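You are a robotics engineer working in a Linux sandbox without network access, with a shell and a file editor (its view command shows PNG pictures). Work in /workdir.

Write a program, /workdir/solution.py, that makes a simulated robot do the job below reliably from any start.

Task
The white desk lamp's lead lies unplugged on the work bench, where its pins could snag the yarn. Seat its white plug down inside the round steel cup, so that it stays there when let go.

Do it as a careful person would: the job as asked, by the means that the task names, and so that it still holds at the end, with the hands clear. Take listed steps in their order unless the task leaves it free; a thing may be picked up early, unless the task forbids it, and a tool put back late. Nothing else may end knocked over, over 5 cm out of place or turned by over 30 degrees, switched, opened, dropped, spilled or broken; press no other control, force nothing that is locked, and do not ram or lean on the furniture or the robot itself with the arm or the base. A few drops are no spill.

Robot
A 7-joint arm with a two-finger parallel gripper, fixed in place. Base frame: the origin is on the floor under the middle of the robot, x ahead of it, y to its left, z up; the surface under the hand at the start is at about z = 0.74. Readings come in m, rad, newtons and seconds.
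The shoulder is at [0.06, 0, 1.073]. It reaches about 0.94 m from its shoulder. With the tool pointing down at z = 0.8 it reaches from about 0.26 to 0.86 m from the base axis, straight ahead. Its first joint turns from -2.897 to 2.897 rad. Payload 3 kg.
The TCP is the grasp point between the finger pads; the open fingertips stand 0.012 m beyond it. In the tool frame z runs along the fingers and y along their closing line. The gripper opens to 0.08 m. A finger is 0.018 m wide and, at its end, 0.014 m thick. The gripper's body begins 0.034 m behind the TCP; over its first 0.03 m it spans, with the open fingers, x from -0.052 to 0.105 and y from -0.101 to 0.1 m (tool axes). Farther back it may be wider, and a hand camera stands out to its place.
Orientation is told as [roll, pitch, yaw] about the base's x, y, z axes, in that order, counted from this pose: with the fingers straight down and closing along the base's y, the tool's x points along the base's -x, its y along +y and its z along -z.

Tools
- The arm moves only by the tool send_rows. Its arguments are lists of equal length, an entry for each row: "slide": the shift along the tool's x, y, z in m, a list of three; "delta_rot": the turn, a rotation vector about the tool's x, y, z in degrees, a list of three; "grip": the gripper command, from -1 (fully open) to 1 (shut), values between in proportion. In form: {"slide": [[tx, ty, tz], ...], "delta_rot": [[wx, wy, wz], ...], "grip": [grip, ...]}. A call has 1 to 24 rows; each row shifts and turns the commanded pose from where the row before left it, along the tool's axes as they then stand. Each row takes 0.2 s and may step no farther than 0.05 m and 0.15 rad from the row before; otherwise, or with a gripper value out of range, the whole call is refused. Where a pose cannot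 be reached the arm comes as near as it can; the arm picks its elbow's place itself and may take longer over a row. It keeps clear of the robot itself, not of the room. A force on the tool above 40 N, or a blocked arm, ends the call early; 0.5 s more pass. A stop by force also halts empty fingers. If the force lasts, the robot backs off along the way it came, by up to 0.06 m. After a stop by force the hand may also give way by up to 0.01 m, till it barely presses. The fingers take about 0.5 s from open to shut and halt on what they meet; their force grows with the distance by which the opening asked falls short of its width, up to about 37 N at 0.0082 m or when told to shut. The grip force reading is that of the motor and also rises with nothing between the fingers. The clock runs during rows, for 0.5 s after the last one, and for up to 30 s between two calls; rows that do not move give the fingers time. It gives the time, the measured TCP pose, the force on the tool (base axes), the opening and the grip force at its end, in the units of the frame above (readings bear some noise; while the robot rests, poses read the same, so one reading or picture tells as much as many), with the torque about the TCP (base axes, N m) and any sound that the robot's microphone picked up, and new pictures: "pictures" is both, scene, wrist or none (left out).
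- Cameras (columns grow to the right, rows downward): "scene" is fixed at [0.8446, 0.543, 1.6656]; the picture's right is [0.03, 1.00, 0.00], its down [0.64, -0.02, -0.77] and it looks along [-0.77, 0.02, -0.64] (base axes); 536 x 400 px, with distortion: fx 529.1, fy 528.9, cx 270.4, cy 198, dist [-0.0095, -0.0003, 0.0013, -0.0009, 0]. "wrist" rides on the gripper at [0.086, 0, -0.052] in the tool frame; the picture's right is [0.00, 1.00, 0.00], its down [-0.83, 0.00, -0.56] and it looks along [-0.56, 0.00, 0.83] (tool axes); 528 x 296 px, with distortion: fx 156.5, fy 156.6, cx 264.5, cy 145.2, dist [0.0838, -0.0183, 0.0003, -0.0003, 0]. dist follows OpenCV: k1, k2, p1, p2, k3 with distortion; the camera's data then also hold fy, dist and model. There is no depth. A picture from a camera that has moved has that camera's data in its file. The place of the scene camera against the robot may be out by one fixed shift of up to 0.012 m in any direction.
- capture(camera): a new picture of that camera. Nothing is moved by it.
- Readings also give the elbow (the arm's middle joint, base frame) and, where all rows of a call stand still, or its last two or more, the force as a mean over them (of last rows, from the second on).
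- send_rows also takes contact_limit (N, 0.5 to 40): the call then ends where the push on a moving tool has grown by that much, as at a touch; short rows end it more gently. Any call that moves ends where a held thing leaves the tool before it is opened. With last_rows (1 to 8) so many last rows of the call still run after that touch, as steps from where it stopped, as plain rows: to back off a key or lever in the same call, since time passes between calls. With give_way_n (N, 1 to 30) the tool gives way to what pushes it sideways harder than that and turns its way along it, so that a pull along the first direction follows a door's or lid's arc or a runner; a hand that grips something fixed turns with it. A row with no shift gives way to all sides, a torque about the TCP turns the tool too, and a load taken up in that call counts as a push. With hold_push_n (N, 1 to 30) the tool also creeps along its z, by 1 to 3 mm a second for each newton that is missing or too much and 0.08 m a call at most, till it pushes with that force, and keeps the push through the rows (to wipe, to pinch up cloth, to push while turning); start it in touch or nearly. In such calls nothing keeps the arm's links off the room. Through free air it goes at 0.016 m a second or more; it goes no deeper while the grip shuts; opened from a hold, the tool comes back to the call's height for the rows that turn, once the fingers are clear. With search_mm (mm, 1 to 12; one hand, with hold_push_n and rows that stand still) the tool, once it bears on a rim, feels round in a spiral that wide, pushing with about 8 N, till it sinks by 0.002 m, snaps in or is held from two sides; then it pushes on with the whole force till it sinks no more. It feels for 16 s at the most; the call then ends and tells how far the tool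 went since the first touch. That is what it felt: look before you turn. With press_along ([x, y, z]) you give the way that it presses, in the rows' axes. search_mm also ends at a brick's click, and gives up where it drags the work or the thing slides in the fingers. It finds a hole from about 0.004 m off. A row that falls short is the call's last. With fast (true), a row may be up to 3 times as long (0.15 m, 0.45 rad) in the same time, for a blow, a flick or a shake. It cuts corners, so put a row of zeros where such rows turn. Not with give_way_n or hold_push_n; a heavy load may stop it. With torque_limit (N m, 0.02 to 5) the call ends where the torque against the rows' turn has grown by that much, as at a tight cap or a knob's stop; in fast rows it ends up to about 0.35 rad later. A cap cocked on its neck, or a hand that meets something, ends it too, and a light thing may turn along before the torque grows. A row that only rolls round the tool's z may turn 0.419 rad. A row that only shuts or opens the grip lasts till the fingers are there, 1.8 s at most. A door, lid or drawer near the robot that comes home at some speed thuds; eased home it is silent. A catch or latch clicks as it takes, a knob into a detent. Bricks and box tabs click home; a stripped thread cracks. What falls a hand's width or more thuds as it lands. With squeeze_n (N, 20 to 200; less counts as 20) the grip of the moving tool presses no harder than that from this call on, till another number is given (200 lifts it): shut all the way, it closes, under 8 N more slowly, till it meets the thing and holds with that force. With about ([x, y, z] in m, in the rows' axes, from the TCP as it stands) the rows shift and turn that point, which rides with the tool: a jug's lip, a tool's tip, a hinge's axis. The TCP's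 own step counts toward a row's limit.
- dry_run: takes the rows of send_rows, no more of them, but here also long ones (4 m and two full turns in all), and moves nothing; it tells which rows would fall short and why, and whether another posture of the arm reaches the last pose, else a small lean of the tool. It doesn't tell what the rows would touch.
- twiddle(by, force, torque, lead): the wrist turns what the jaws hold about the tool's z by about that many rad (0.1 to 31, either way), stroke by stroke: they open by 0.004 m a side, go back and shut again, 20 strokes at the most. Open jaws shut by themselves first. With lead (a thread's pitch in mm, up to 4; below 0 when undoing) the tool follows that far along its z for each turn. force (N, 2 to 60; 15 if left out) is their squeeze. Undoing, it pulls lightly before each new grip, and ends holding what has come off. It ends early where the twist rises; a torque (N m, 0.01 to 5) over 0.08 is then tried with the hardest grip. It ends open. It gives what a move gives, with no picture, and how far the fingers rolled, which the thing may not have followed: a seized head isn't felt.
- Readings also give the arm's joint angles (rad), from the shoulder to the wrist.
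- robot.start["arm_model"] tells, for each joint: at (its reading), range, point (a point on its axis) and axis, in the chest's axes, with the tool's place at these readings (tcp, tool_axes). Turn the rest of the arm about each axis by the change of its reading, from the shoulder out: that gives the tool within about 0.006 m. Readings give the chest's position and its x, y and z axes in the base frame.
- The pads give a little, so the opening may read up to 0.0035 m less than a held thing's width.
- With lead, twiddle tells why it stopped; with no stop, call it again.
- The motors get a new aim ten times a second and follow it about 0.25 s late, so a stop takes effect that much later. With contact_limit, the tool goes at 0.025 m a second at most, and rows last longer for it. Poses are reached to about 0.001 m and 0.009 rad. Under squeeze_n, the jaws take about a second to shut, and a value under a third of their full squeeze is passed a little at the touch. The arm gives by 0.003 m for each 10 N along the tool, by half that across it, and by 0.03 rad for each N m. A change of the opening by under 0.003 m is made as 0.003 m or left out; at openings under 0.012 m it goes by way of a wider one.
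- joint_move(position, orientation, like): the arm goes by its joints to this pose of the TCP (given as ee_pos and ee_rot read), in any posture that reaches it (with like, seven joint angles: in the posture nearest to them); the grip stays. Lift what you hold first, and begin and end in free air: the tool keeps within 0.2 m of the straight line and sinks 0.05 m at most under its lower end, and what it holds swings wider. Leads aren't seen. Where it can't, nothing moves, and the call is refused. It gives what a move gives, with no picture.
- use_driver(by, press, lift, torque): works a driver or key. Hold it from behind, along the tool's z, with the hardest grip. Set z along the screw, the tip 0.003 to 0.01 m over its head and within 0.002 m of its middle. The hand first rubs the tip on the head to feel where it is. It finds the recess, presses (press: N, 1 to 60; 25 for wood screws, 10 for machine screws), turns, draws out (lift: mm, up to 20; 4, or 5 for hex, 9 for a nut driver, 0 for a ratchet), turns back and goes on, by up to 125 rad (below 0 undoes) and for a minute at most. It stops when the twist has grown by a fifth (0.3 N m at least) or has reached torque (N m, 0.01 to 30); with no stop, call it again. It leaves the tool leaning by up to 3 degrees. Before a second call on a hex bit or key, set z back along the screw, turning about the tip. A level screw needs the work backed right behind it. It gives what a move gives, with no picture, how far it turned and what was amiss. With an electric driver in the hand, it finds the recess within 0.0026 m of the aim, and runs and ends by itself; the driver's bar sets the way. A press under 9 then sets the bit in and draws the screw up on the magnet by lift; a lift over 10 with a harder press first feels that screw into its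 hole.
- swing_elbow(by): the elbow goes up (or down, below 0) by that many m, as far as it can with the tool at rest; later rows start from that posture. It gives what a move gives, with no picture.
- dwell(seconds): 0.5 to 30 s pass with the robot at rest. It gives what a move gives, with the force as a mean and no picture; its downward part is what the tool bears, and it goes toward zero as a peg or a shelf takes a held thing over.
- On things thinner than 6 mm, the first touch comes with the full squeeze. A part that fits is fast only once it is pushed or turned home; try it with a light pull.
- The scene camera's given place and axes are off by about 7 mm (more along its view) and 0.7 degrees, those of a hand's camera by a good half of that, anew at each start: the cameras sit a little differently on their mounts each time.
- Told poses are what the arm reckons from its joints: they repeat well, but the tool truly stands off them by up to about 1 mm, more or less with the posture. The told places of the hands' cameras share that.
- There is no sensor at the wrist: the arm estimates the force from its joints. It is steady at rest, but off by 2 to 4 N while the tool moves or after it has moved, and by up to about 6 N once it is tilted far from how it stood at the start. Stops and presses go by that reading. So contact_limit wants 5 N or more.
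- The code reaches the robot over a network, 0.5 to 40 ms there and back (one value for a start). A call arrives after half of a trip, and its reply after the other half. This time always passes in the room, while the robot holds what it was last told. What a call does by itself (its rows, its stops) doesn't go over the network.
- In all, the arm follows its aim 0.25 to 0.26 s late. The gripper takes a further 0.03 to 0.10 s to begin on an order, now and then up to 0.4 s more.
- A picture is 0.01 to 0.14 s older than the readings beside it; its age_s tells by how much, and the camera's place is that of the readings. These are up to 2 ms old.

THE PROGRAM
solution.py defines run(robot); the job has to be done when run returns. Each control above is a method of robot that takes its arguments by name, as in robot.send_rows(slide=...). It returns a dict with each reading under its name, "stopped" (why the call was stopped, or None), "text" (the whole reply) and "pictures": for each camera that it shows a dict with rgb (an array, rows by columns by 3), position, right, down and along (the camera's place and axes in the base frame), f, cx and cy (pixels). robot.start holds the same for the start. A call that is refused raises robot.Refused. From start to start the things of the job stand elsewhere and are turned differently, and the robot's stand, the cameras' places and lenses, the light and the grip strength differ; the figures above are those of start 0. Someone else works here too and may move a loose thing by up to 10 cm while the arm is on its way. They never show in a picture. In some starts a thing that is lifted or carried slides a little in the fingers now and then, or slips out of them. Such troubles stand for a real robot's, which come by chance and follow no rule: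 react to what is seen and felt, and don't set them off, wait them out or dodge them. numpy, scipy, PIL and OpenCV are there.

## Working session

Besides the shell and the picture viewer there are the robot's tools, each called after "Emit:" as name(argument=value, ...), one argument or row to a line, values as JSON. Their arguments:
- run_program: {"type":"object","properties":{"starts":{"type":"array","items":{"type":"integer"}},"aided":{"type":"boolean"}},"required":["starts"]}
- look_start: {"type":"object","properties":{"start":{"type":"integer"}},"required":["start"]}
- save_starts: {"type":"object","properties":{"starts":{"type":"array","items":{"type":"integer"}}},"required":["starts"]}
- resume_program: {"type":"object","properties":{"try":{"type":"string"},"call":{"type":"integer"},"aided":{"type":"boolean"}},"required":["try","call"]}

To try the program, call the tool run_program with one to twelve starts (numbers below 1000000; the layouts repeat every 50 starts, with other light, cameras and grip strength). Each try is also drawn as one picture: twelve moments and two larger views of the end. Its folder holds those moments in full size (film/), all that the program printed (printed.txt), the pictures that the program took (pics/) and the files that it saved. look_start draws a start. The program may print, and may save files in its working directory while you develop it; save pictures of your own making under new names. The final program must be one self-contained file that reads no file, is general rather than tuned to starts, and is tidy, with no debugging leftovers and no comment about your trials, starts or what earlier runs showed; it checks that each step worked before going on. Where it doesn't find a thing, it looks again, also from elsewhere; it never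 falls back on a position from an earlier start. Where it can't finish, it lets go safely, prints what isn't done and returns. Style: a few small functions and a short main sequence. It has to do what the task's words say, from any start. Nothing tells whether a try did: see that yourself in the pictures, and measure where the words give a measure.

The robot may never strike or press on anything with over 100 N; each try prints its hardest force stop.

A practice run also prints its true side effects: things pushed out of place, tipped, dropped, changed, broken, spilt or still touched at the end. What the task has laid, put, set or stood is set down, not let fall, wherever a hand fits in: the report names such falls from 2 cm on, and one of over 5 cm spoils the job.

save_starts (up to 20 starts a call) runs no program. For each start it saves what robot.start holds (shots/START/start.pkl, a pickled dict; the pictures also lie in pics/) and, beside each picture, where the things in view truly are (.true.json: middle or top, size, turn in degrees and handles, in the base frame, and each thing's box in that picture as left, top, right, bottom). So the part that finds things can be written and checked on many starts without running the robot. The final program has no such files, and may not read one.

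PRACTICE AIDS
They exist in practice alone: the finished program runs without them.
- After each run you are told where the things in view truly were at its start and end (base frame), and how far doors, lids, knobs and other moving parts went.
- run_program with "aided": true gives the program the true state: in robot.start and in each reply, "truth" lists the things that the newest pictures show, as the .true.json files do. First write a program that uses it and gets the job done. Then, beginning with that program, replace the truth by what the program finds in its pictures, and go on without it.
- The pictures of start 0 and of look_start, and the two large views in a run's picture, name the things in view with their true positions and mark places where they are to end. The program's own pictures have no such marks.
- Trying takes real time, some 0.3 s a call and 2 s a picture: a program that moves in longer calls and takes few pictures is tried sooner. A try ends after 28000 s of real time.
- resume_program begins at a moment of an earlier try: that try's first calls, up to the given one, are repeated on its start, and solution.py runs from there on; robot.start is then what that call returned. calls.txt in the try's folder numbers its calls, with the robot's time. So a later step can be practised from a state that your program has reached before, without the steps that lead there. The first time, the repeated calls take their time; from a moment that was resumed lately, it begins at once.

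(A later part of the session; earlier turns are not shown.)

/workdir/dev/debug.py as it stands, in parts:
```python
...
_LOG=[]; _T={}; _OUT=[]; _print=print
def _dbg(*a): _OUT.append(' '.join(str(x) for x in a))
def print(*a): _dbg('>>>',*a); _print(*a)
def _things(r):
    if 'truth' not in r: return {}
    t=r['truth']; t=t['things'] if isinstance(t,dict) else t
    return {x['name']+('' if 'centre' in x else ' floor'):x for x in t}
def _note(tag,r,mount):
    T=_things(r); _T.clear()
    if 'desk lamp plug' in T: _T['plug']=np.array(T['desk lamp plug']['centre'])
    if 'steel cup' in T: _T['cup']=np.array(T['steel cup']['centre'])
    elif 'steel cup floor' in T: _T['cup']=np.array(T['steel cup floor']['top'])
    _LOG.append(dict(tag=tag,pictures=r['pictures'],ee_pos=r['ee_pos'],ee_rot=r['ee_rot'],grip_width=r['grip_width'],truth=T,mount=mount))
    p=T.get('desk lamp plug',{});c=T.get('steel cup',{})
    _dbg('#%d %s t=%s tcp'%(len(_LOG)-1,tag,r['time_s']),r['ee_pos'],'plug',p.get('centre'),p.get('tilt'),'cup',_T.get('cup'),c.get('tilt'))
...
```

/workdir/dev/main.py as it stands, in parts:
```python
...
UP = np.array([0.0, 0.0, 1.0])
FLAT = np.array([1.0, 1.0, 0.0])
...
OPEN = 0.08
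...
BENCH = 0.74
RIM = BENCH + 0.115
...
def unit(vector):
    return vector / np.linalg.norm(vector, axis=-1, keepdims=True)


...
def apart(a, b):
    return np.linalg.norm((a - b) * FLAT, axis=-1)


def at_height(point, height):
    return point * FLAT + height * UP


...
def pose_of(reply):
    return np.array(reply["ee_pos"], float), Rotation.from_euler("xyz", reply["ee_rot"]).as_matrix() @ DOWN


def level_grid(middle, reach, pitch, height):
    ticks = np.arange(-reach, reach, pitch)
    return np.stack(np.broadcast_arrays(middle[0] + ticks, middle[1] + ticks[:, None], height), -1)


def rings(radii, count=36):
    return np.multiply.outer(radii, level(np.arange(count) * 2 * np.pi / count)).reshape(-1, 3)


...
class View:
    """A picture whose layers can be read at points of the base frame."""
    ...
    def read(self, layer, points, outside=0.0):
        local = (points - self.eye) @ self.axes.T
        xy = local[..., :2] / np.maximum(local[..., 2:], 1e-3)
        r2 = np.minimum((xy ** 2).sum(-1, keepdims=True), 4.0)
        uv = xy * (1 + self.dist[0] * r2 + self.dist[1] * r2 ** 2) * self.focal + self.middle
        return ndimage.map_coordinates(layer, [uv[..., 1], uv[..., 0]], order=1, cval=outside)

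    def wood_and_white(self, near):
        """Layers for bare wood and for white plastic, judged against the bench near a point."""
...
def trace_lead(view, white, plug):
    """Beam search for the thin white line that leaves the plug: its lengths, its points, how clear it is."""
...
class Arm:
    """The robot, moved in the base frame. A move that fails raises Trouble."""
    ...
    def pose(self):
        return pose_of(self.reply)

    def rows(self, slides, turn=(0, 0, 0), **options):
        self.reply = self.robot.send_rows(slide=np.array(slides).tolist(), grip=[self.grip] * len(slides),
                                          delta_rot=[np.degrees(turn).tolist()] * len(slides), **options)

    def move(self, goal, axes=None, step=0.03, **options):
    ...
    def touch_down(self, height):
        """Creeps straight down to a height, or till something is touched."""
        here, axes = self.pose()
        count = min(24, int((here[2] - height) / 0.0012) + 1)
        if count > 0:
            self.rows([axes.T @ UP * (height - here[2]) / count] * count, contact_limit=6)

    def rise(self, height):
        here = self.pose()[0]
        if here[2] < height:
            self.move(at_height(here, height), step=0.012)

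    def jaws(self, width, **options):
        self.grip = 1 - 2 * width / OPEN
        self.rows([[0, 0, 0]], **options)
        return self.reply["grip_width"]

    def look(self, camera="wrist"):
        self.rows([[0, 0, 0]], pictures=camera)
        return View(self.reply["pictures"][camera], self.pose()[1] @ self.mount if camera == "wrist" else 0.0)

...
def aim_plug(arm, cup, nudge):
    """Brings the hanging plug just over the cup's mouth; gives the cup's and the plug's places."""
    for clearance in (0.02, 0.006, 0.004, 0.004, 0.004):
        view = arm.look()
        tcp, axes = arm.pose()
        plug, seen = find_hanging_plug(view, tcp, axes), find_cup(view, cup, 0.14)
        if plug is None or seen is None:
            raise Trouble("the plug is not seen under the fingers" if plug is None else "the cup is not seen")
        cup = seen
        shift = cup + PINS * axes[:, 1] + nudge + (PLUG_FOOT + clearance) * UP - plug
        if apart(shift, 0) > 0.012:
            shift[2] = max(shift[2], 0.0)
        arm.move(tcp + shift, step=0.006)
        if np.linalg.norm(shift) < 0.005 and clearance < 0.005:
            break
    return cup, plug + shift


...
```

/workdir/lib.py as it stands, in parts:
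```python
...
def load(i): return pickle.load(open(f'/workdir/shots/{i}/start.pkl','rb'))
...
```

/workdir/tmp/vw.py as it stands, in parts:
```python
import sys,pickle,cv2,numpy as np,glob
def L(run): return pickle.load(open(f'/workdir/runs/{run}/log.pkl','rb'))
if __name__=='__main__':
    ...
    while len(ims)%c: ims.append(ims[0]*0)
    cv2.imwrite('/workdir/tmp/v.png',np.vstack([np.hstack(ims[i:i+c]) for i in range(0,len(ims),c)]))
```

```bash
cd /workdir && cat > dev/exp_range.py <<'E'

def run(robot):
    import pickle
    arm=Arm(robot); arm.grip=1.0
    L=pickle.load(open('/workdir/runs/RUN/log.pkl','rb')) if False else None
    arm.mount=np.array(MOUNT); cup=np.array(CUP)
    try:
      for f,y in OFFS:
        axes=arm.pose()[1]; F=unit(axes[:,0]*FLAT); Y=axes[:,1]
        cup,plug=aim_plug(arm,cup,(f*F+y*Y)/1000)
        start=arm.pose()[0]; arm.look(); c0=_T['cup'].copy(); row=[]
        for depth in (0.014,0.026,0.034,0.042,0.052):
            arm.move(start-depth*UP,step=0.004); arm.look()
            T=_LOG[-1]['truth']; d=(_T['plug']-c0)*1000; dc=(_T['cup']-c0)*1000
            row.append('(%.0f %.0f|%s)'%(d@F,d@Y,T['steel cup'].get('tilt') if 'steel cup' in T else '?'))
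            if 'steel cup' in T and T['steel cup']['tilt']>4: row.append('cup %.0f %.0f'%(dc@F,dc@Y)); break
        print(f,y,' '.join(row))
        arm.rise(start[2]+0.012)
    finally:
        open('dbg.txt','w').write('\n'.join(_OUT)+'\n')
E
python3 - <<'E'
import pickle
L=pickle.load(open('/workdir/runs/019_start6/log.pkl','rb'))
s=open('/workdir/dev/main.py').read()+open('/workdir/dev/debug.py').read()+"\nMOUNT=%s\nCUP=[0.283,0.564,0.855]\nOFFS=[(0,-2),(0,-4),(0,-6),(0,-8),(0,-10),(0,-12),(0,-14),(3,-4),(-3,-4),(6,-4),(-6,-4),(9,-4),(-9,-4)]\n"%L[3]['mount'].tolist()+open('/workdir/dev/exp_range.py').read()
open('/workdir/solution.py','w').write(s)
E
```

```text
(no output)
```

Emit:
resume_program(
  try="019_start6",
  call=19,
  aided=true,
)

```text
start 6: the program ran to its end; ended at 239 s after 218 calls; force stops 0; side effects: bench lamp cord is still touched; picture: runs/020_start6/film.png
truly, at the start (base frame, m): desk lamp plug middle [0.632, 0.477, 0.761], turned -43.0 degrees; steel cup top [0.283, 0.564, 0.744], turned 84.0 degrees; steel cup middle [0.283, 0.564, 0.798], turned 84.0 degrees; old warp slip middle [0.24, 0.771, 0.74], its own corners [[0.171, 0.795, 0.74], [0.252, 0.698, 0.74], [0.31, 0.747, 0.74], [0.229, 0.844, 0.74]], 100% lying open; pencil middle [0.329, 0.732, 0.744], turned 43.0 degrees
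truly, at the end (base frame, m): desk lamp plug middle [0.295, 0.564, 0.903], turned 7.0 degrees; steel cup top [0.284, 0.57, 0.744], turned 82.0 degrees; steel cup middle [0.284, 0.57, 0.798], turned 82.0 degrees; desk lamp cord middle [0.479, 0.527, 0.849]; woven sample middle [0.445, 0.654, 0.741], its own corners [[0.293, 0.656, 0.742], [0.45, 0.506, 0.741], [0.589, 0.65, 0.741], [0.432, 0.8, 0.741]], 100% lying open; pencil middle [0.329, 0.732, 0.744], turned 43.0 degrees; old warp slip middle [0.24, 0.771, 0.74], its own corners [[0.171, 0.795, 0.74], [0.252, 0.698, 0.74], [0.31, 0.747, 0.74], [0.229, 0.844, 0.74]], 100% lying open; yarn scale tare button middle [0.6, 0.721, 0.759], slid to -0.0 (shut 0.0, open 0.002); desk lamp switch middle [0.648, 0.591, 0.762], slid to -0.0 (shut 0.0, open 0.002); desk lamp middle [0.688, 0.667, 0.968], turned -175.0 degrees; warp card middle [0.134, 0.87, 0.74], turned -41.0 degrees
truly, parts that move: yarn scale tare button slides from 0 (shut) to 2 (open) mm: -0 at the start, -0 to -0 on the way, -0 at the end; desk lamp switch slides from 0 (shut) to 2 (open) mm: -0 at the start, -0 to -0 on the way, -0 at the end
0 -2 (-2 -4|0) (-2 -4|0) (-5 1|3) (-2 -4|0) (-2 -5|0)
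0 -4 (-2 -6|0) (-1 -6|0) (-1 -6|0) (-1 -6|0) (-2 -5|0)
0 -6 (-3 -9|0) (-2 -9|0) (-3 -8|0) (-2 -8|0) (-2 -8|0)
0 -8 (-2 -11|0) (-2 -11|0) (-2 -10|0) (-1 -9|0) (-2 -8|0)
0 -10 (-2 -14|0) (-2 -14|0) (-4 -24|6) cup -1 -6
0 -12 (-2 -15|0) (-2 -15|0) (-4 -27|7) cup -1 -7
0 -14 (-3 -18|0) (-4 -18|0) (-4 -29|6) cup -1 -7
3 -4 (-1 -6|0) (0 -6|0) (0 -6|0) (-0 -5|0) (-0 -5|0)
-3 -4 (-6 -8|0) (-5 -6|0) (-5 -7|0) (-5 -7|0) (-5 -7|0)
6 -4 (3 -6|0) (3 -6|0) (3 -6|0) (2 -4|0) (3 -4|0)
-6 -4 (-9 -7|0) (-9 -8|0) (-12 -1|4) (-5 -6|0) (-5 -5|0)
9 -4 (6 -5|0) (7 -5|0) (6 -5|0) (5 -5|0) (2 -4|0)
-9 -4 (-12 -8|0) (-13 -8|2) (-15 -2|5) cup -5 2
```

```bash
cd /workdir && sed -i '/^PINS = /d; s/cup + PINS \* axes\[:, 1\] + nudge/cup + nudge/' dev/main.py && cat dev/main.py dev/debug.py > solution.py && python3 -c "import solution"
```

```text
(no output)
```

Emit:
run_program(
  starts=[3,7,8,9,10,11,14,17],
  aided=true,
)

```text
start 3: the program ran to its end; ended at 49 s after 38 calls; force stops 0; side effects: none; picture: runs/021_start3/film.png
truly, at the start (base frame, m): desk lamp plug middle [0.11, 0.734, 0.761], turned 2.0 degrees; steel cup top [0.056, 0.536, 0.744], turned -136.0 degrees; steel cup middle [0.056, 0.536, 0.798], turned -136.0 degrees
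truly, at the end (base frame, m): desk lamp plug middle [0.063, 0.535, 0.793], turned 67.0 degrees; steel cup top [0.056, 0.536, 0.744], turned -136.0 degrees; steel cup middle [0.056, 0.536, 0.798], turned -136.0 degrees; desk lamp cord middle [0.13, 0.712, 0.781]; woven sample middle [-0.148, 0.727, 0.741], its own corners [[-0.256, 0.621, 0.742], [-0.039, 0.626, 0.741], [-0.043, 0.826, 0.741], [-0.26, 0.821, 0.741]], 100% lying open; desk lamp middle [0.028, 0.891, 0.968], turned -78.0 degrees; desk lamp switch middle [0.108, 0.861, 0.762], slid to -0.0 (shut 0.0, open 0.002); pencil middle [-0.285, 0.7, 0.744], turned 88.0 degrees; tool drawer middle [-0.232, 0.536, 0.626], slid to 0.0 (shut 0.0, open 0.3)
truly, parts that move: desk lamp switch slides from 0 (shut) to 2 (open) mm: -0 at the start, -0 to -0 on the way, -0 at the end; yarn scale tare button slides from 0 (shut) to 2 (open) mm: -0 at the start, -0 to -0 on the way, -0 at the end; tool drawer slides from 0 (shut) to 300 (open) mm: 0 at the start, 0 to 0 on the way, 0 at the end
The plug is seated in the cup.

start 7: the program ran to its end; ended at 90 s after 52 calls; force stops 0; side effects: none; picture: runs/021_start7/film.png
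truly, at the start (base frame, m): desk lamp plug middle [0.16, 0.834, 0.761], turned 2.0 degrees; steel cup top [0.067, 0.629, 0.744], turned -5.0 degrees; steel cup middle [0.067, 0.629, 0.798], turned -5.0 degrees
truly, at the end (base frame, m): desk lamp plug middle [0.16, 0.834, 0.761], turned 2.0 degrees; steel cup top [0.067, 0.629, 0.744], turned -5.0 degrees; steel cup middle [0.067, 0.629, 0.798], turned -5.0 degrees
Trouble: the plug is not seen
Trouble: the plug is not seen
Trouble: the plug is not seen
Trouble: the plug is not seen
Trouble: the plug is not seen
Not done: the plug is not in the cup.

start 8: the program ran to its end; ended at 117 s after 87 calls; force stops 0; side effects: none; picture: runs/021_start8/film.png
truly, at the start (base frame, m): desk lamp plug middle [0.11, 0.784, 0.761], turned 2.0 degrees; steel cup top [0.152, 0.613, 0.744], turned -81.0 degrees
truly, at the end (base frame, m): desk lamp plug middle [0.147, 0.603, 0.8], turned -19.0 degrees; steel cup middle [0.151, 0.612, 0.798], turned -79.0 degrees; desk lamp cord middle [0.203, 0.734, 0.76]; desk lamp switch middle [0.108, 0.912, 0.762], slid to -0.0 (shut 0.0, open 0.002); desk lamp middle [0.029, 0.947, 0.968], turned -81.0 degrees; woven sample middle [-0.148, 0.777, 0.741], its own corners [[-0.256, 0.671, 0.742], [-0.039, 0.676, 0.741], [-0.043, 0.876, 0.741], [-0.26, 0.871, 0.741]], 100% lying open
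truly, parts that move: yarn scale tare button slides from 0 (shut) to 2 (open) mm: -0 at the start, -0 to -0 on the way, -0 at the end; desk lamp switch slides from 0 (shut) to 2 (open) mm: -0 at the start, -0 to -0 on the way, -0 at the end
The plug is seated in the cup.

start 9: the program ran to its end; ended at 53 s after 38 calls; force stops 0; side effects: none; picture: runs/021_start9/film.png
truly, at the start (base frame, m): desk lamp plug middle [0.597, 0.513, 0.761], turned -43.0 degrees; steel cup middle [0.269, 0.45, 0.798], turned 105.0 degrees
truly, at the end (base frame, m): desk lamp plug middle [0.273, 0.445, 0.792], turned 20.0 degrees; steel cup middle [0.269, 0.45, 0.798], turned 104.0 degrees; desk lamp cord middle [0.46, 0.492, 0.782]; woven sample middle [0.409, 0.69, 0.741], its own corners [[0.258, 0.691, 0.742], [0.415, 0.542, 0.741], [0.554, 0.686, 0.741], [0.396, 0.835, 0.741]], 100% lying open; pencil middle [0.293, 0.767, 0.744], turned 43.0 degrees; tool drawer middle [0.215, 0.614, 0.626], slid to 0.0 (shut 0.0, open 0.3); old warp slip middle [0.205, 0.806, 0.74], its own corners [[0.135, 0.83, 0.74], [0.216, 0.733, 0.74], [0.275, 0.782, 0.74], [0.193, 0.879, 0.74]], 100% lying open; desk lamp switch middle [0.635, 0.612, 0.762], slid to -0.0 (shut 0.0, open 0.002); yarn scale tare button middle [0.565, 0.756, 0.759], slid to -0.0 (shut 0.0, open 0.002); desk lamp middle [0.669, 0.69, 0.968], turned -170.0 degrees
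truly, parts that move: yarn scale tare button slides from 0 (shut) to 2 (open) mm: -0 at the start, -0 to -0 on the way, -0 at the end; desk lamp switch slides from 0 (shut) to 2 (open) mm: -0 at the start, -0 to -0 on the way, -0 at the end; tool drawer slides from 0 (shut) to 300 (open) mm: 0 at the start, 0 to 0 on the way, 0 at the end
The plug is seated in the cup.

start 10: the program ran to its end; ended at 65 s after 50 calls; force stops 0; side effects: none; picture: runs/021_start10/film.png
truly, at the start (base frame, m): desk lamp plug middle [0.11, 0.784, 0.761], turned 2.0 degrees; steel cup top [0.03, 0.504, 0.744], turned -96.0 degrees
truly, at the end (base frame, m): desk lamp plug middle [0.037, 0.504, 0.792], turned 73.0 degrees; steel cup middle [0.03, 0.504, 0.798], turned -96.0 degrees; desk lamp cord middle [0.098, 0.686, 0.782]; woven sample middle [-0.148, 0.777, 0.741], its own corners [[-0.256, 0.671, 0.742], [-0.039, 0.676, 0.741], [-0.043, 0.876, 0.741], [-0.26, 0.871, 0.741]], 100% lying open; desk lamp switch middle [0.082, 0.892, 0.762], slid to -0.0 (shut 0.0, open 0.002); desk lamp middle [0.028, 0.958, 0.968], turned -108.0 degrees; tool drawer middle [-0.232, 0.586, 0.626], slid to 0.0 (shut 0.0, open 0.3); pencil middle [-0.285, 0.75, 0.744], turned 88.0 degrees; yarn scale tare button middle [-0.085, 0.934, 0.759], slid to -0.0 (shut 0.0, open 0.002)
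truly, parts that move: yarn scale tare button slides from 0 (shut) to 2 (open) mm: -0 at the start, -0 to -0 on the way, -0 at the end; desk lamp switch slides from 0 (shut) to 2 (open) mm: -0 at the start, -0 to -0 on the way, -0 at the end; tool drawer slides from 0 (shut) to 300 (open) mm: 0 at the start, 0 to 0 on the way, 0 at the end
The plug is seated in the cup.

start 11: the program ran to its end; ended at 53 s after 39 calls; force stops 0; side effects: none; picture: runs/021_start11/film.png
truly, at the start (base frame, m): desk lamp plug middle [0.597, 0.442, 0.761], turned -43.0 degrees; steel cup top [0.218, 0.398, 0.744], turned 94.0 degrees; steel cup middle [0.218, 0.398, 0.798], turned 94.0 degrees
truly, at the end (base frame, m): desk lamp plug middle [0.221, 0.392, 0.792], turned 17.0 degrees; steel cup top [0.218, 0.398, 0.744], turned 94.0 degrees; steel cup middle [0.218, 0.398, 0.798], turned 94.0 degrees; desk lamp cord middle [0.41, 0.43, 0.783]; woven sample middle [0.409, 0.619, 0.741], its own corners [[0.258, 0.62, 0.742], [0.415, 0.471, 0.741], [0.554, 0.615, 0.741], [0.396, 0.765, 0.741]], 100% lying open; pencil middle [0.293, 0.697, 0.744], turned 43.0 degrees; old warp slip middle [0.205, 0.735, 0.74], its own corners [[0.135, 0.76, 0.74], [0.216, 0.662, 0.74], [0.275, 0.711, 0.74], [0.193, 0.809, 0.74]], 100% lying open; desk lamp switch middle [0.617, 0.549, 0.762], slid to -0.0 (shut 0.0, open 0.002)
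truly, parts that move: yarn scale tare button slides from 0 (shut) to 2 (open) mm: -0 at the start, -0 to -0 on the way, -0 at the end; desk lamp switch slides from 0 (shut) to 2 (open) mm: -0 at the start, -0 to -0 on the way, -0 at the end
The plug is seated in the cup.

start 14: the program ran to its end; ended at 170 s after 121 calls; force stops 1, the hardest at 40 N; side effects: bench lamp cord is still touched; picture: runs/021_start14/film.png
truly, at the start (base frame, m): desk lamp plug middle [0.06, 0.734, 0.761], turned 2.0 degrees
truly, at the end (base frame, m): desk lamp plug middle [0.066, 0.507, 0.909], turned 68.0 degrees; steel cup middle [0.04, 0.535, 0.798], turned -49.0 degrees; desk lamp cord middle [0.126, 0.678, 0.869]; woven sample middle [-0.198, 0.727, 0.741], its own corners [[-0.306, 0.621, 0.742], [-0.089, 0.626, 0.741], [-0.093, 0.826, 0.741], [-0.31, 0.821, 0.741]], 100% lying open; desk lamp switch middle [0.052, 0.854, 0.762], slid to -0.0 (shut 0.0, open 0.002); desk lamp middle [-0.022, 0.897, 0.968], turned -88.0 degrees
truly, parts that move: yarn scale tare button slides from 0 (shut) to 2 (open) mm: -0 at the start, -0 to -0 on the way, -0 at the end; desk lamp switch slides from 0 (shut) to 2 (open) mm: -0 at the start, -0 to -0 on the way, -0 at the end
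Trouble: the plug is not seen inside the cup
Trouble: the plug is not seen
Trouble: the plug is not seen
Trouble: the plug is not seen
Trouble: the plug is not seen
Not done: the plug is not in the cup.

start 17: the program ran to its end; ended at 55 s after 39 calls; force stops 0; side effects: none; picture: runs/021_start17/film.png
truly, at the start (base frame, m): desk lamp plug middle [0.632, 0.477, 0.761], turned -43.0 degrees; steel cup middle [0.235, 0.414, 0.798], turned -80.0 degrees
truly, at the end (base frame, m): desk lamp plug middle [0.238, 0.409, 0.791], turned 19.0 degrees; steel cup middle [0.235, 0.414, 0.798], turned -80.0 degrees; desk lamp cord middle [0.425, 0.457, 0.784]; woven sample middle [0.445, 0.654, 0.741], its own corners [[0.293, 0.656, 0.742], [0.45, 0.506, 0.741], [0.589, 0.65, 0.741], [0.432, 0.8, 0.741]], 100% lying open; pencil middle [0.329, 0.732, 0.744], turned 43.0 degrees; old warp slip middle [0.24, 0.771, 0.74], its own corners [[0.171, 0.795, 0.74], [0.252, 0.698, 0.74], [0.31, 0.747, 0.74], [0.229, 0.844, 0.74]], 100% lying open
truly, parts that move: yarn scale tare button slides from 0 (shut) to 2 (open) mm: -0 at the start, -0 to -0 on the way, -0 at the end; desk lamp switch slides from 0 (shut) to 2 (open) mm: -0 at the start, -0 to -0 on the way, -0 at the end
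The plug is seated in the cup.
```

```bash
cd /workdir; head -24 runs/021_start7/dbg.txt; echo; head -50 runs/021_start14/dbg.txt
```

```text
#0 start t=0.0 tcp [-0.0258, 0.402, 1.0889] plug [0.16, 0.834, 0.761] 15 cup [0.067 0.629 0.798] 0
     find_cup err mm [-10.3   6.8]
     find_plug err mm [-13.2   9.6   5. ]
#1 get_ready t=4.1 tcp [0.1071, 0.4572, 1.0802] plug [0.16, 0.834, 0.761] 15 cup [0.067 0.629 0.798] 0
#2 survey t=5.7 tcp [0.1071, 0.4571, 1.0801] plug [0.16, 0.834, 0.761] 15 cup [0.067 0.629 0.798] 0
     find_cup err mm [-0.6  1.2]
     find_plug None
#3 survey t=8.6 tcp [0.2815, 0.4033, 1.0803] plug [0.16, 0.834, 0.761] 15 cup [0.067 0.629 0.798] 0
     find_plug None
#4 survey t=12.9 tcp [-0.0529, 0.447, 1.0793] plug [0.16, 0.834, 0.761] 15 cup [0.067 0.629 0.798] 0
     find_plug None
#5 survey t=17.4 tcp [0.3912, 0.3203, 1.0793] plug [0.16, 0.834, 0.761] 15 cup [0.067 0.629 0.744] None
     find_plug None
#6 survey t=21.3 tcp [0.0375, 0.4586, 1.0782] plug [0.16, 0.834, 0.761] 15 cup [0.067 0.629 0.798] 0
     find_plug None
>>> Trouble: the plug is not seen
#7 survey t=23.2 tcp [0.107, 0.4581, 1.0809] plug [0.16, 0.834, 0.761] 15 cup [0.067 0.629 0.798] 0
     find_cup err mm [-0.2  1. ]
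     find_plug None
#8 survey t=26.2 tcp [0.2814, 0.4035, 1.0795] plug [0.16, 0.834, 0.761] 15 cup [0.067 0.629 0.798] 0
     find_plug None
#9 survey t=29.9 tcp [-0.0522, 0.4451, 1.0819] plug [0.16, 0.834, 0.761] 15 cup [0.067 0.629 0.798] 0
     find_plug None
#10 survey t=34.6 tcp [0.3909, 0.3196, 1.0783] plug [0.16, 0.834, 0.761] 15 cup [0.067 0.629 0.744] None

#0 start t=0.0 tcp [-0.1927, 0.363, 1.1737] plug [0.06, 0.734, 0.761] 15 cup None None
     find_cup [0.0367 0.5423 0.855 ]
     find_plug err mm [-3.3 -0.5  5. ]
#1 get_ready t=18.2 tcp [0.0584, 0.4335, 1.0796] plug [0.06, 0.734, 0.761] 15 cup [0.041 0.539 0.798] 0
#2 survey t=19.8 tcp [0.0579, 0.4339, 1.0803] plug [0.06, 0.734, 0.761] 15 cup [0.041 0.539 0.798] 0
     find_cup err mm [-0.9  0.1]
     find_plug err mm [-1.3  3.   5. ]
#3 look_at_cup t=23.1 tcp [0.0416, 0.5077, 0.9644] plug [0.06, 0.734, 0.761] 15 cup [0.041 0.539 0.798] 0
     find_cup err mm [-0.9 -1.4]
#4 shift_cup t=25.0 tcp [0.0402, 0.5258, 0.8902] plug [0.06, 0.734, 0.761] 15 cup [0.041 0.539 0.798] 0
     find_cup err mm [-0.4 -1.6]
#5 look_at_cup t=36.4 tcp [0.0417, 0.4695, 0.9642] plug [0.06, 0.734, 0.761] 15 cup [0.041 0.5   0.798] 0
     find_cup err mm [-0.5 -1.1]
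#6 survey t=38.7 tcp [0.059, 0.4362, 1.08] plug [0.06, 0.734, 0.761] 15 cup [0.041 0.5   0.798] 0
     find_cup err mm [-1.1  0. ]
     find_plug err mm [-1.3  3.7  5. ]
#7 look_at_plug t=42.2 tcp [0.095, 0.6074, 0.9535] plug [0.06, 0.734, 0.761] 15 cup [0.041 0.5   0.798] 0
     find_plug err mm [-0.   2.8  5. ]
#8 aim_plug t=60.7 tcp [0.0457, 0.5153, 0.9804] plug [0.031, 0.504, 0.909] 79 cup [0.041 0.5   0.798] 0
     find_hanging_plug err mm [-9.5  2.2 -1.1]
     find_cup err mm [-1.1  0. ]
#9 aim_plug t=62.9 tcp [0.0638, 0.5093, 0.9804] plug [0.049, 0.498, 0.909] 79 cup [0.041 0.5   0.798] 0
     find_hanging_plug err mm [-9.8  2.7 -0.9]
     find_cup err mm [-1.3 -0.2]
#10 aim_plug t=65.1 tcp [0.0641, 0.5085, 0.9626] plug [0.047, 0.499, 0.892] 77 cup [0.041 0.5   0.798] 0
     find_hanging_plug err mm [-10.2   2.2  -1.5]
     find_cup err mm [-1.3  0.3]
#11 lower_plug t=68.0 tcp [0.0674, 0.5074, 0.9465] plug [0.05, 0.498, 0.876] 77 cup [0.041 0.5   0.798] 0
     find_cup err mm [-0.9 -0.6]
#12 lower_plug t=70.1 tcp [0.0674, 0.5073, 0.9342] plug [0.049, 0.498, 0.864] 77 cup [0.041 0.5   0.798] 0
     find_cup err mm [-0.9 -0.6]
#13 lower_plug t=72.2 tcp [0.0672, 0.5077, 0.9221] plug [0.049, 0.498, 0.852] 77 cup [0.041 0.5   0.798] 0
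     find_cup err mm [-0.7 -0.4]
#14 lower_plug t=74.1 tcp [0.0664, 0.5077, 0.9105] plug [0.049, 0.498, 0.84] 77 cup [0.041 0.5   0.798] 0
     find_cup err mm [-1.1 -0.6]
#15 check_seated t=82.3 tcp [0.0379, 0.5505, 0.9399] plug [0.048, 0.499, 0.792] 78 cup [0.041 0.5   0.798] 0
     find_cup err mm [-1.6 -1.8]
#16 check_seated t=85.0 tcp [0.0032, 0.535, 0.9402] plug [0.048, 0.499, 0.792] 78 cup [0.041 0.5   0.798] 0
     find_cup err mm [-1.5 -2.5]
>>> Trouble: the plug is not seen inside the cup
#17 survey t=88.0 tcp [0.0591, 0.438, 1.0801] plug [0.048, 0.499, 0.792] 78 cup [0.041 0.5   0.798] 0
     find_cup err mm [-0.9  0.2]
     find_plug None
#18 survey t=90.9 tcp [0.2294, 0.403, 1.0813] plug [0.048, 0.499, 0.792] 78 cup [0.041 0.5   0.798] 0
     find_plug None
#19 survey t=95.7 tcp [-0.0907, 0.4089, 1.079] plug [0.048, 0.499, 0.792] 78 cup [0.041 0.5   0.798] 0
     find_plug None
#20 survey t=100.0 tcp [0.3417, 0.336, 1.0798] plug [0.048, 0.499, 0.792] 78 cup [0.041 0.5   0.798] 0
     find_plug None
#21 survey t=103.9 tcp [-0.0065, 0.4321, 1.0802] plug [0.048, 0.499, 0.792] 78 cup [0.041 0.5   0.798] 0
```

View /workdir/runs/021_start14/film.png

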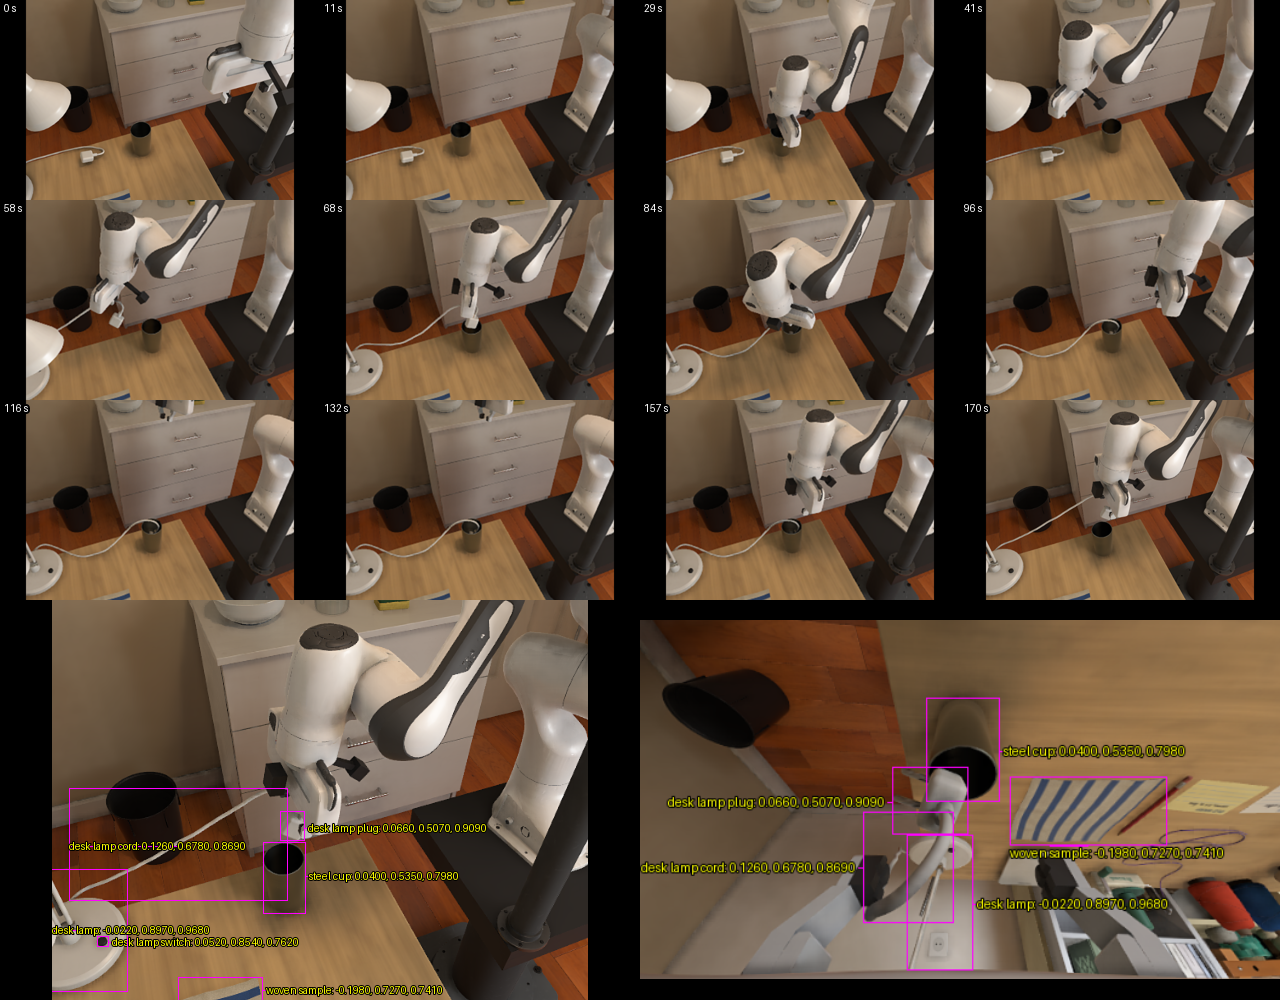

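```bash
cd /workdir && tail -12 runs/021_start14/dbg.txt; grep -v send_rows$ runs/021_start14/calls.txt | cut -c1-200; cat > tmp/vi.py <<'E'
import sys,pickle,cv2,numpy as np
# usage: vi.py cols scale run:i,j,k run:i,j
c=int(sys.argv[1]); sc=float(sys.argv[2]); ims=[]
for a in sys.argv[3:]:
    run,idx=a.split(':'); L=pickle.load(open(f'/workdir/runs/{run}/log.pkl','rb'))
    for i in idx.split(','):
        e=L[int(i)]; im=e['pictures']['wrist']['rgb'][...,::-1].copy(); im=cv2.resize(im,None,fx=sc,fy=sc,interpolation=cv2.INTER_CUBIC)
        cv2.putText(im,run[9:]+' #'+i+' '+e['tag'],(3,16),0,.55,(0,255,0),2); ims.append(im)
while len(ims)%c: ims.append(ims[0]*0)
cv2.imwrite('/workdir/tmp/v.png',np.vstack([np.hstack(ims[i:i+c]) for i in range(0,len(ims),c)]))
E
python3 tmp/vi.py 3 1 021_start7:2,3,4,5 021_start14:15,16,-3,-2,-1
```

```text
#35 survey t=149.5 tcp [0.341, 0.3334, 1.078] plug [0.048, 0.499, 0.792] 78 cup [0.041 0.5   0.798] 0
     find_plug None
#36 survey t=153.6 tcp [-0.0071, 0.4318, 1.0804] plug [0.048, 0.499, 0.792] 78 cup [0.041 0.5   0.798] 0
     find_plug None
>>> Trouble: the plug is not seen
#37 look_at_cup t=157.0 tcp [0.0416, 0.4699, 0.9653] plug [0.048, 0.499, 0.792] 78 cup [0.041 0.5   0.798] 0
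     find_cup err mm [-0.2 -1.7]
#38 shift_cup t=158.9 tcp [0.0417, 0.487, 0.8901] plug [0.048, 0.499, 0.792] 78 cup [0.041 0.5   0.798] 0
     find_cup err mm [ 0.5 -1.7]
#39 look_at_cup t=170.5 tcp [0.0415, 0.5102, 0.9646] plug [0.066, 0.507, 0.909] 84 cup [0.04  0.535 0.798] 0
     find_cup err mm [-0.1 -0.6]
>>> Not done: the plug is not in the cup.
1 2.8 s joint_move
2 4.2 s joint_move
3 5.4 s joint_move
4 6.6 s joint_move
5 7.7 s joint_move
6 8.7 s joint_move
7 10.1 s joint_move
8 11.4 s joint_move
9 12.9 s joint_move
10 14.5 s joint_move
11 16.2 s joint_move
12 17.5 s joint_move
```

View /workdir/tmp/v.png

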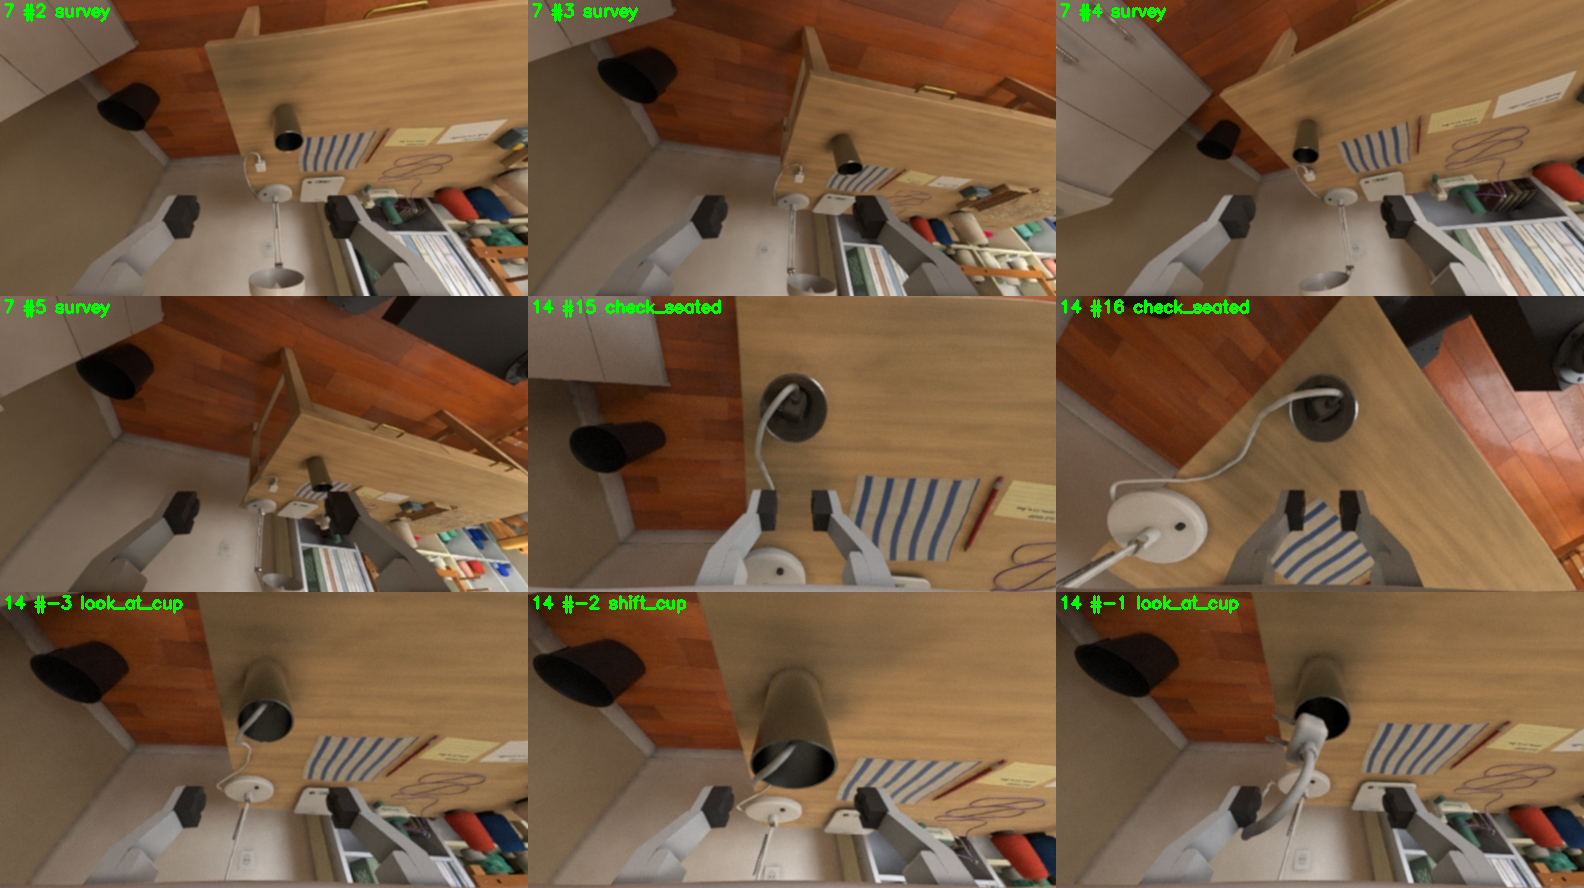

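```bash
cd /workdir && cat > tmp/fp.py <<'E'
import sys,glob,pickle; sys.path.insert(0,'/workdir/dev')
import numpy as np,cv2
from scipy import ndimage
import main as M
from main import *
np.set_printoptions(precision=3,suppress=True)
def V(e): return View(e['pictures']['wrist'],pose_of(e)[1]@e['mount'])
def diag(view,near,reach,true):
    wood, white = view.wood_and_white(near)
    pitch = 0.002
    grid = level_grid(near, reach, pitch, BENCH + 0.026)
    k = cv2.getStructuringElement(cv2.MORPH_ELLIPSE, (13, 13))
    W=view.read(white, grid)
    blobs, count = ndimage.label(ndimage.binary_opening(W > 0.6, k))
    out=[]
    for points in (grid[blobs == label] for label in range(1, count + 1)):
        middle = points.mean(0)
        bare = view.read(wood, at_height(middle, BENCH + 0.01) + rings([0.045, 0.06])).mean()
        a=len(points)*pitch**2
        if apart(middle,true)<0.02 or (0.0007<a<0.004 and bare>0.55):
            out.append('%s a=%.4f bare=%.2f clear=%.2f'%('TRUE' if apart(middle,true)<0.02 else 'false',a,bare,trace_lead(view,white,middle)[2]))
    return out,view.read(white,at_height(true,BENCH+0.026)+rings([0.008],8)).mean()
if __name__=='__main__':
  for run in sys.argv[1:]:
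    L=pickle.load(open(f'/workdir/runs/{run}/log.pkl','rb'))
    n=0
    for i,e in enumerate(L):
        if e['tag'] in('survey','look_at_plug') and 'desk lamp plug' in e['truth'] and n<5:
            t=np.array(e['truth']['desk lamp plug']['centre']); n+=1
            if t[2]<0.77: print(run,i,e['tag'],*diag(V(e),t,0.4,t))
E
python3 tmp/fp.py $(ls runs | grep -E '^(019|021)')
```

```text
019_start1 2 survey ['TRUE a=0.0015 bare=0.80 clear=0.26'] 0.7913104
019_start1 6 survey ['TRUE a=0.0025 bare=0.73 clear=0.25'] 0.9956503
019_start1 7 look_at_plug ['TRUE a=0.0021 bare=0.79 clear=0.78'] 1.0
019_start12 2 survey ['TRUE a=0.0024 bare=0.76 clear=0.34'] 0.9991909
019_start12 3 look_at_plug ['TRUE a=0.0021 bare=0.77 clear=0.75'] 1.0
019_start6 2 survey ['TRUE a=0.0025 bare=0.69 clear=0.30'] 0.99993324
019_start6 3 look_at_plug ['TRUE a=0.0023 bare=0.75 clear=0.71'] 1.0
021_start10 2 survey ['TRUE a=0.0023 bare=0.77 clear=0.38'] 0.9998153
021_start10 3 look_at_plug ['TRUE a=0.0021 bare=0.77 clear=0.78'] 1.0
021_start11 2 survey ['TRUE a=0.0023 bare=0.78 clear=0.38'] 0.9673248
021_start11 3 look_at_plug ['TRUE a=0.0022 bare=0.76 clear=0.77'] 0.97710615
021_start14 2 survey ['TRUE a=0.0024 bare=0.75 clear=0.33'] 0.99979705
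021_start14 6 survey ['TRUE a=0.0023 bare=0.77 clear=0.32'] 0.99922174
021_start14 7 look_at_plug ['TRUE a=0.0022 bare=0.77 clear=0.72'] 1.0
021_start17 2 survey ['TRUE a=0.0024 bare=0.77 clear=0.35'] 0.9929602
021_start17 3 look_at_plug ['TRUE a=0.0022 bare=0.76 clear=0.76'] 0.99043787
021_start3 2 survey ['TRUE a=0.0023 bare=0.74 clear=0.35'] 0.99979246
021_start3 3 look_at_plug ['TRUE a=0.0021 bare=0.77 clear=0.78'] 1.0
021_start7 2 survey ['TRUE a=0.0026 bare=0.73 clear=0.24'] 0.9999454
021_start7 3 survey ['TRUE a=0.0027 bare=0.79 clear=0.17'] 0.99142045
021_start7 4 survey ['TRUE a=0.0030 bare=0.60 clear=0.14'] 0.9994925
021_start7 5 survey ['TRUE a=0.0026 bare=0.77 clear=0.09'] 0.934019
021_start7 6 survey ['TRUE a=0.0027 bare=0.69 clear=0.23'] 0.9996955
021_start8 2 survey ['TRUE a=0.0023 bare=0.75 clear=0.23'] 1.0
021_start8 3 survey ['TRUE a=0.0025 bare=0.59 clear=0.07'] 0.9903501
021_start8 4 survey ['TRUE a=0.0029 bare=0.65 clear=0.23'] 0.9999808
021_start8 5 survey ['TRUE a=0.0027 bare=0.52 clear=0.13'] 0.9831536
021_start8 6 survey ['TRUE a=0.0025 bare=0.71 clear=0.29'] 0.9999953
021_start9 2 survey ['TRUE a=0.0021 bare=0.79 clear=0.41'] 0.9747009
021_start9 3 look_at_plug ['TRUE a=0.0021 bare=0.78 clear=0.80'] 0.99855834
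```

View /workdir/runs/021_start8/film.png

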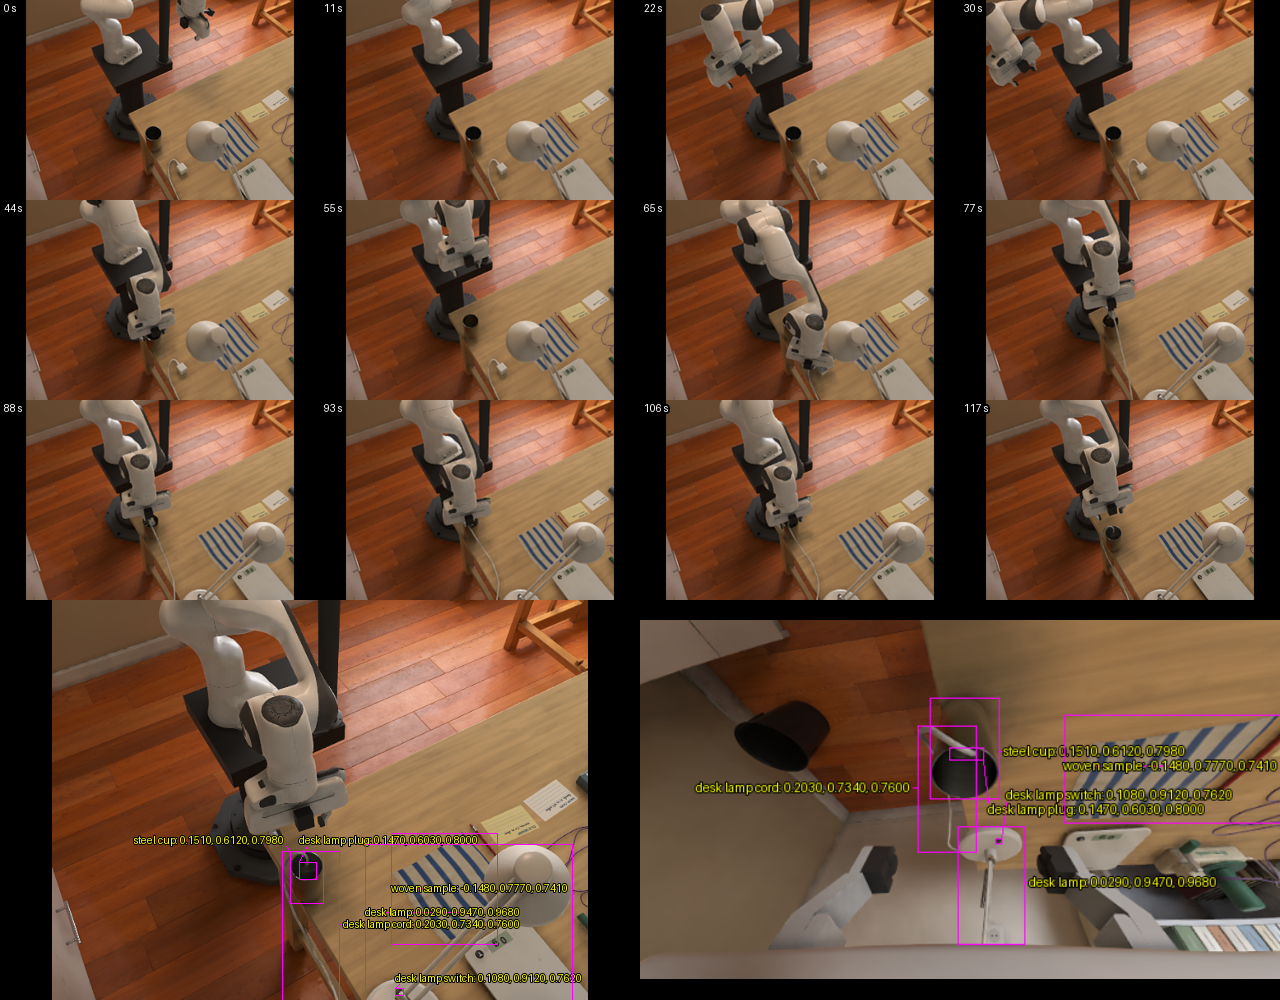

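```bash
cd /workdir && tail -16 runs/021_start14/calls.txt && cat >> dev/debug.py <<'E'
_rows=Arm.rows
def _r(self,*a,**k):
    _rows(self,*a,**k); r=self.reply
    if r['stopped'] or np.linalg.norm(r['wrist_force'])>12 or r.get('sound'):
        _dbg('    !',_sys._getframe(1).f_code.co_name,_sys._getframe(2).f_code.co_name,'t',r['time_s'],r['ee_pos'],'F',r['wrist_force'],'w',r['grip_width'],str(r['stopped'])[:70],r.get('sound',''))
Arm.rows=_r
E
cat > dev/exp2.py <<'E'

def run(robot):
    arm=Arm(robot); arm.mount=np.array(MOUNT)
    def both(t):
        arm.rows([[0,0,0]],pictures='both'); r=arm.reply; print(t,r['ee_pos'],r['wrist_force'],r['grip_width'],r['gripper_force'],_things(r).get('desk lamp plug',{}).get('centre'),_things(r).get('steel cup',{}).get('centre'))
    cup=np.array([0.0415,0.4983,RIM]); spot=np.array([0.040,0.539,RIM]); grasp=RIM-0.015
    try:
        both('a')
        arm.move(at_height(cup, grasp), step=0.005, contact_limit=8); both('down')
        arm.jaws(0,squeeze_n=20); both('shut')
        arm.move(at_height(cup, grasp + 0.008)); both('up')
        arm.move(at_height(spot, grasp + 0.008), step=0.008); both('moved')
        arm.touch_down(max(grasp, arm.pose()[0][2] - 0.009)); both('set')
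        arm.jaws(OPEN, squeeze_n=200); both('open')
        arm.rise(RIM+0.04); both('risen')
    except Trouble as e: print(e); both('trouble')
    print('\n'.join(x for x in _OUT if '!' in x))
E
python3 - <<'E'
import pickle
L=pickle.load(open('/workdir/runs/021_start14/log.pkl','rb'))
s=open('/workdir/dev/main.py').read()+open('/workdir/dev/debug.py').read()+"\nMOUNT=%s\n"%L[3]['mount'].tolist()+open('/workdir/dev/exp2.py').read()
open('/workdir/solution.py','w').write(s)
E
```

```text
105 152.8 s send_rows
106 153.6 s send_rows
107 154.8 s send_rows
108 156.3 s send_rows
109 157.0 s send_rows
110 158.2 s send_rows
111 158.9 s send_rows
112 161.7 s send_rows
113 162.8 s send_rows
114 163.5 s send_rows
115 165.2 s send_rows
116 166.6 s send_rows
117 167.3 s send_rows
118 168.6 s send_rows
119 169.8 s send_rows
120 170.5 s send_rows
```

Emit:
resume_program(
  try="021_start14",
  call=111,
  aided=true,
)

```text
start 14: the program ran to its end; ended at 174 s after 15 calls; force stops 0; side effects: bench lamp cord is still touched; picture: runs/022_start14/film.png
truly, at the start (base frame, m): desk lamp plug middle [0.06, 0.734, 0.761], turned 2.0 degrees
truly, at the end (base frame, m): desk lamp plug middle [0.048, 0.533, 0.836], turned 40.0 degrees; steel cup middle [0.041, 0.537, 0.798], turned -52.0 degrees; desk lamp cord middle [0.134, 0.678, 0.805]; woven sample middle [-0.198, 0.727, 0.741], its own corners [[-0.306, 0.621, 0.742], [-0.089, 0.626, 0.741], [-0.093, 0.826, 0.741], [-0.31, 0.821, 0.741]], 100% lying open; desk lamp switch middle [0.057, 0.858, 0.762], slid to -0.0 (shut 0.0, open 0.002); desk lamp middle [-0.017, 0.903, 0.968], turned -88.0 degrees; pencil middle [-0.335, 0.7, 0.744], turned 88.0 degrees
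truly, parts that move: yarn scale tare button slides from 0 (shut) to 2 (open) mm: -0 at the start, -0 to -0 on the way, -0 at the end; desk lamp switch slides from 0 (shut) to 2 (open) mm: -0 at the start, -0 to -0 on the way, -0 at the end
a [0.0416, 0.486, 0.8879] [-1.5, 0.1, -0.9] 0.0799 0.0 [0.048, 0.5, 0.793] [0.04, 0.501, 0.798]
down [0.0409, 0.4983, 0.8412] [-0.3, -1.0, 0.5] 0.0799 0.3 [0.048, 0.5, 0.793] [0.04, 0.501, 0.798]
shut [0.041, 0.4983, 0.8412] [0.1, -1.1, 0.4] 0.0696 18.5 [0.047, 0.5, 0.793] [0.04, 0.501, 0.798]
up [0.0407, 0.498, 0.8482] [-0.5, -0.3, -2.7] 0.0696 18.4 [0.047, 0.5, 0.8] [0.04, 0.5, 0.804]
moved [0.041, 0.5394, 0.8474] [-1.2, -2.5, -0.6] 0.0696 18.7 [0.047, 0.534, 0.793] [0.041, 0.537, 0.798]
set [0.041, 0.5393, 0.8474] [-0.7, -2.4, -0.4] 0.0696 18.5 [0.047, 0.533, 0.793] [0.041, 0.537, 0.798]
open [0.0409, 0.5392, 0.8473] [-1.0, -2.3, -1.5] 0.0795 0.1 [0.047, 0.533, 0.794] [0.041, 0.537, 0.798]
risen [0.0409, 0.5394, 0.8942] [-1.4, -1.7, -2.0] 0.0795 0.0 [0.048, 0.533, 0.836] [0.041, 0.537, 0.798]
    ! touch_down run t 169.5 [0.041, 0.5393, 0.8474] F [-0.9, -2.5, -0.1] w 0.0696 stopped in row 5: the force on the tool changed by as much as was aske
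```

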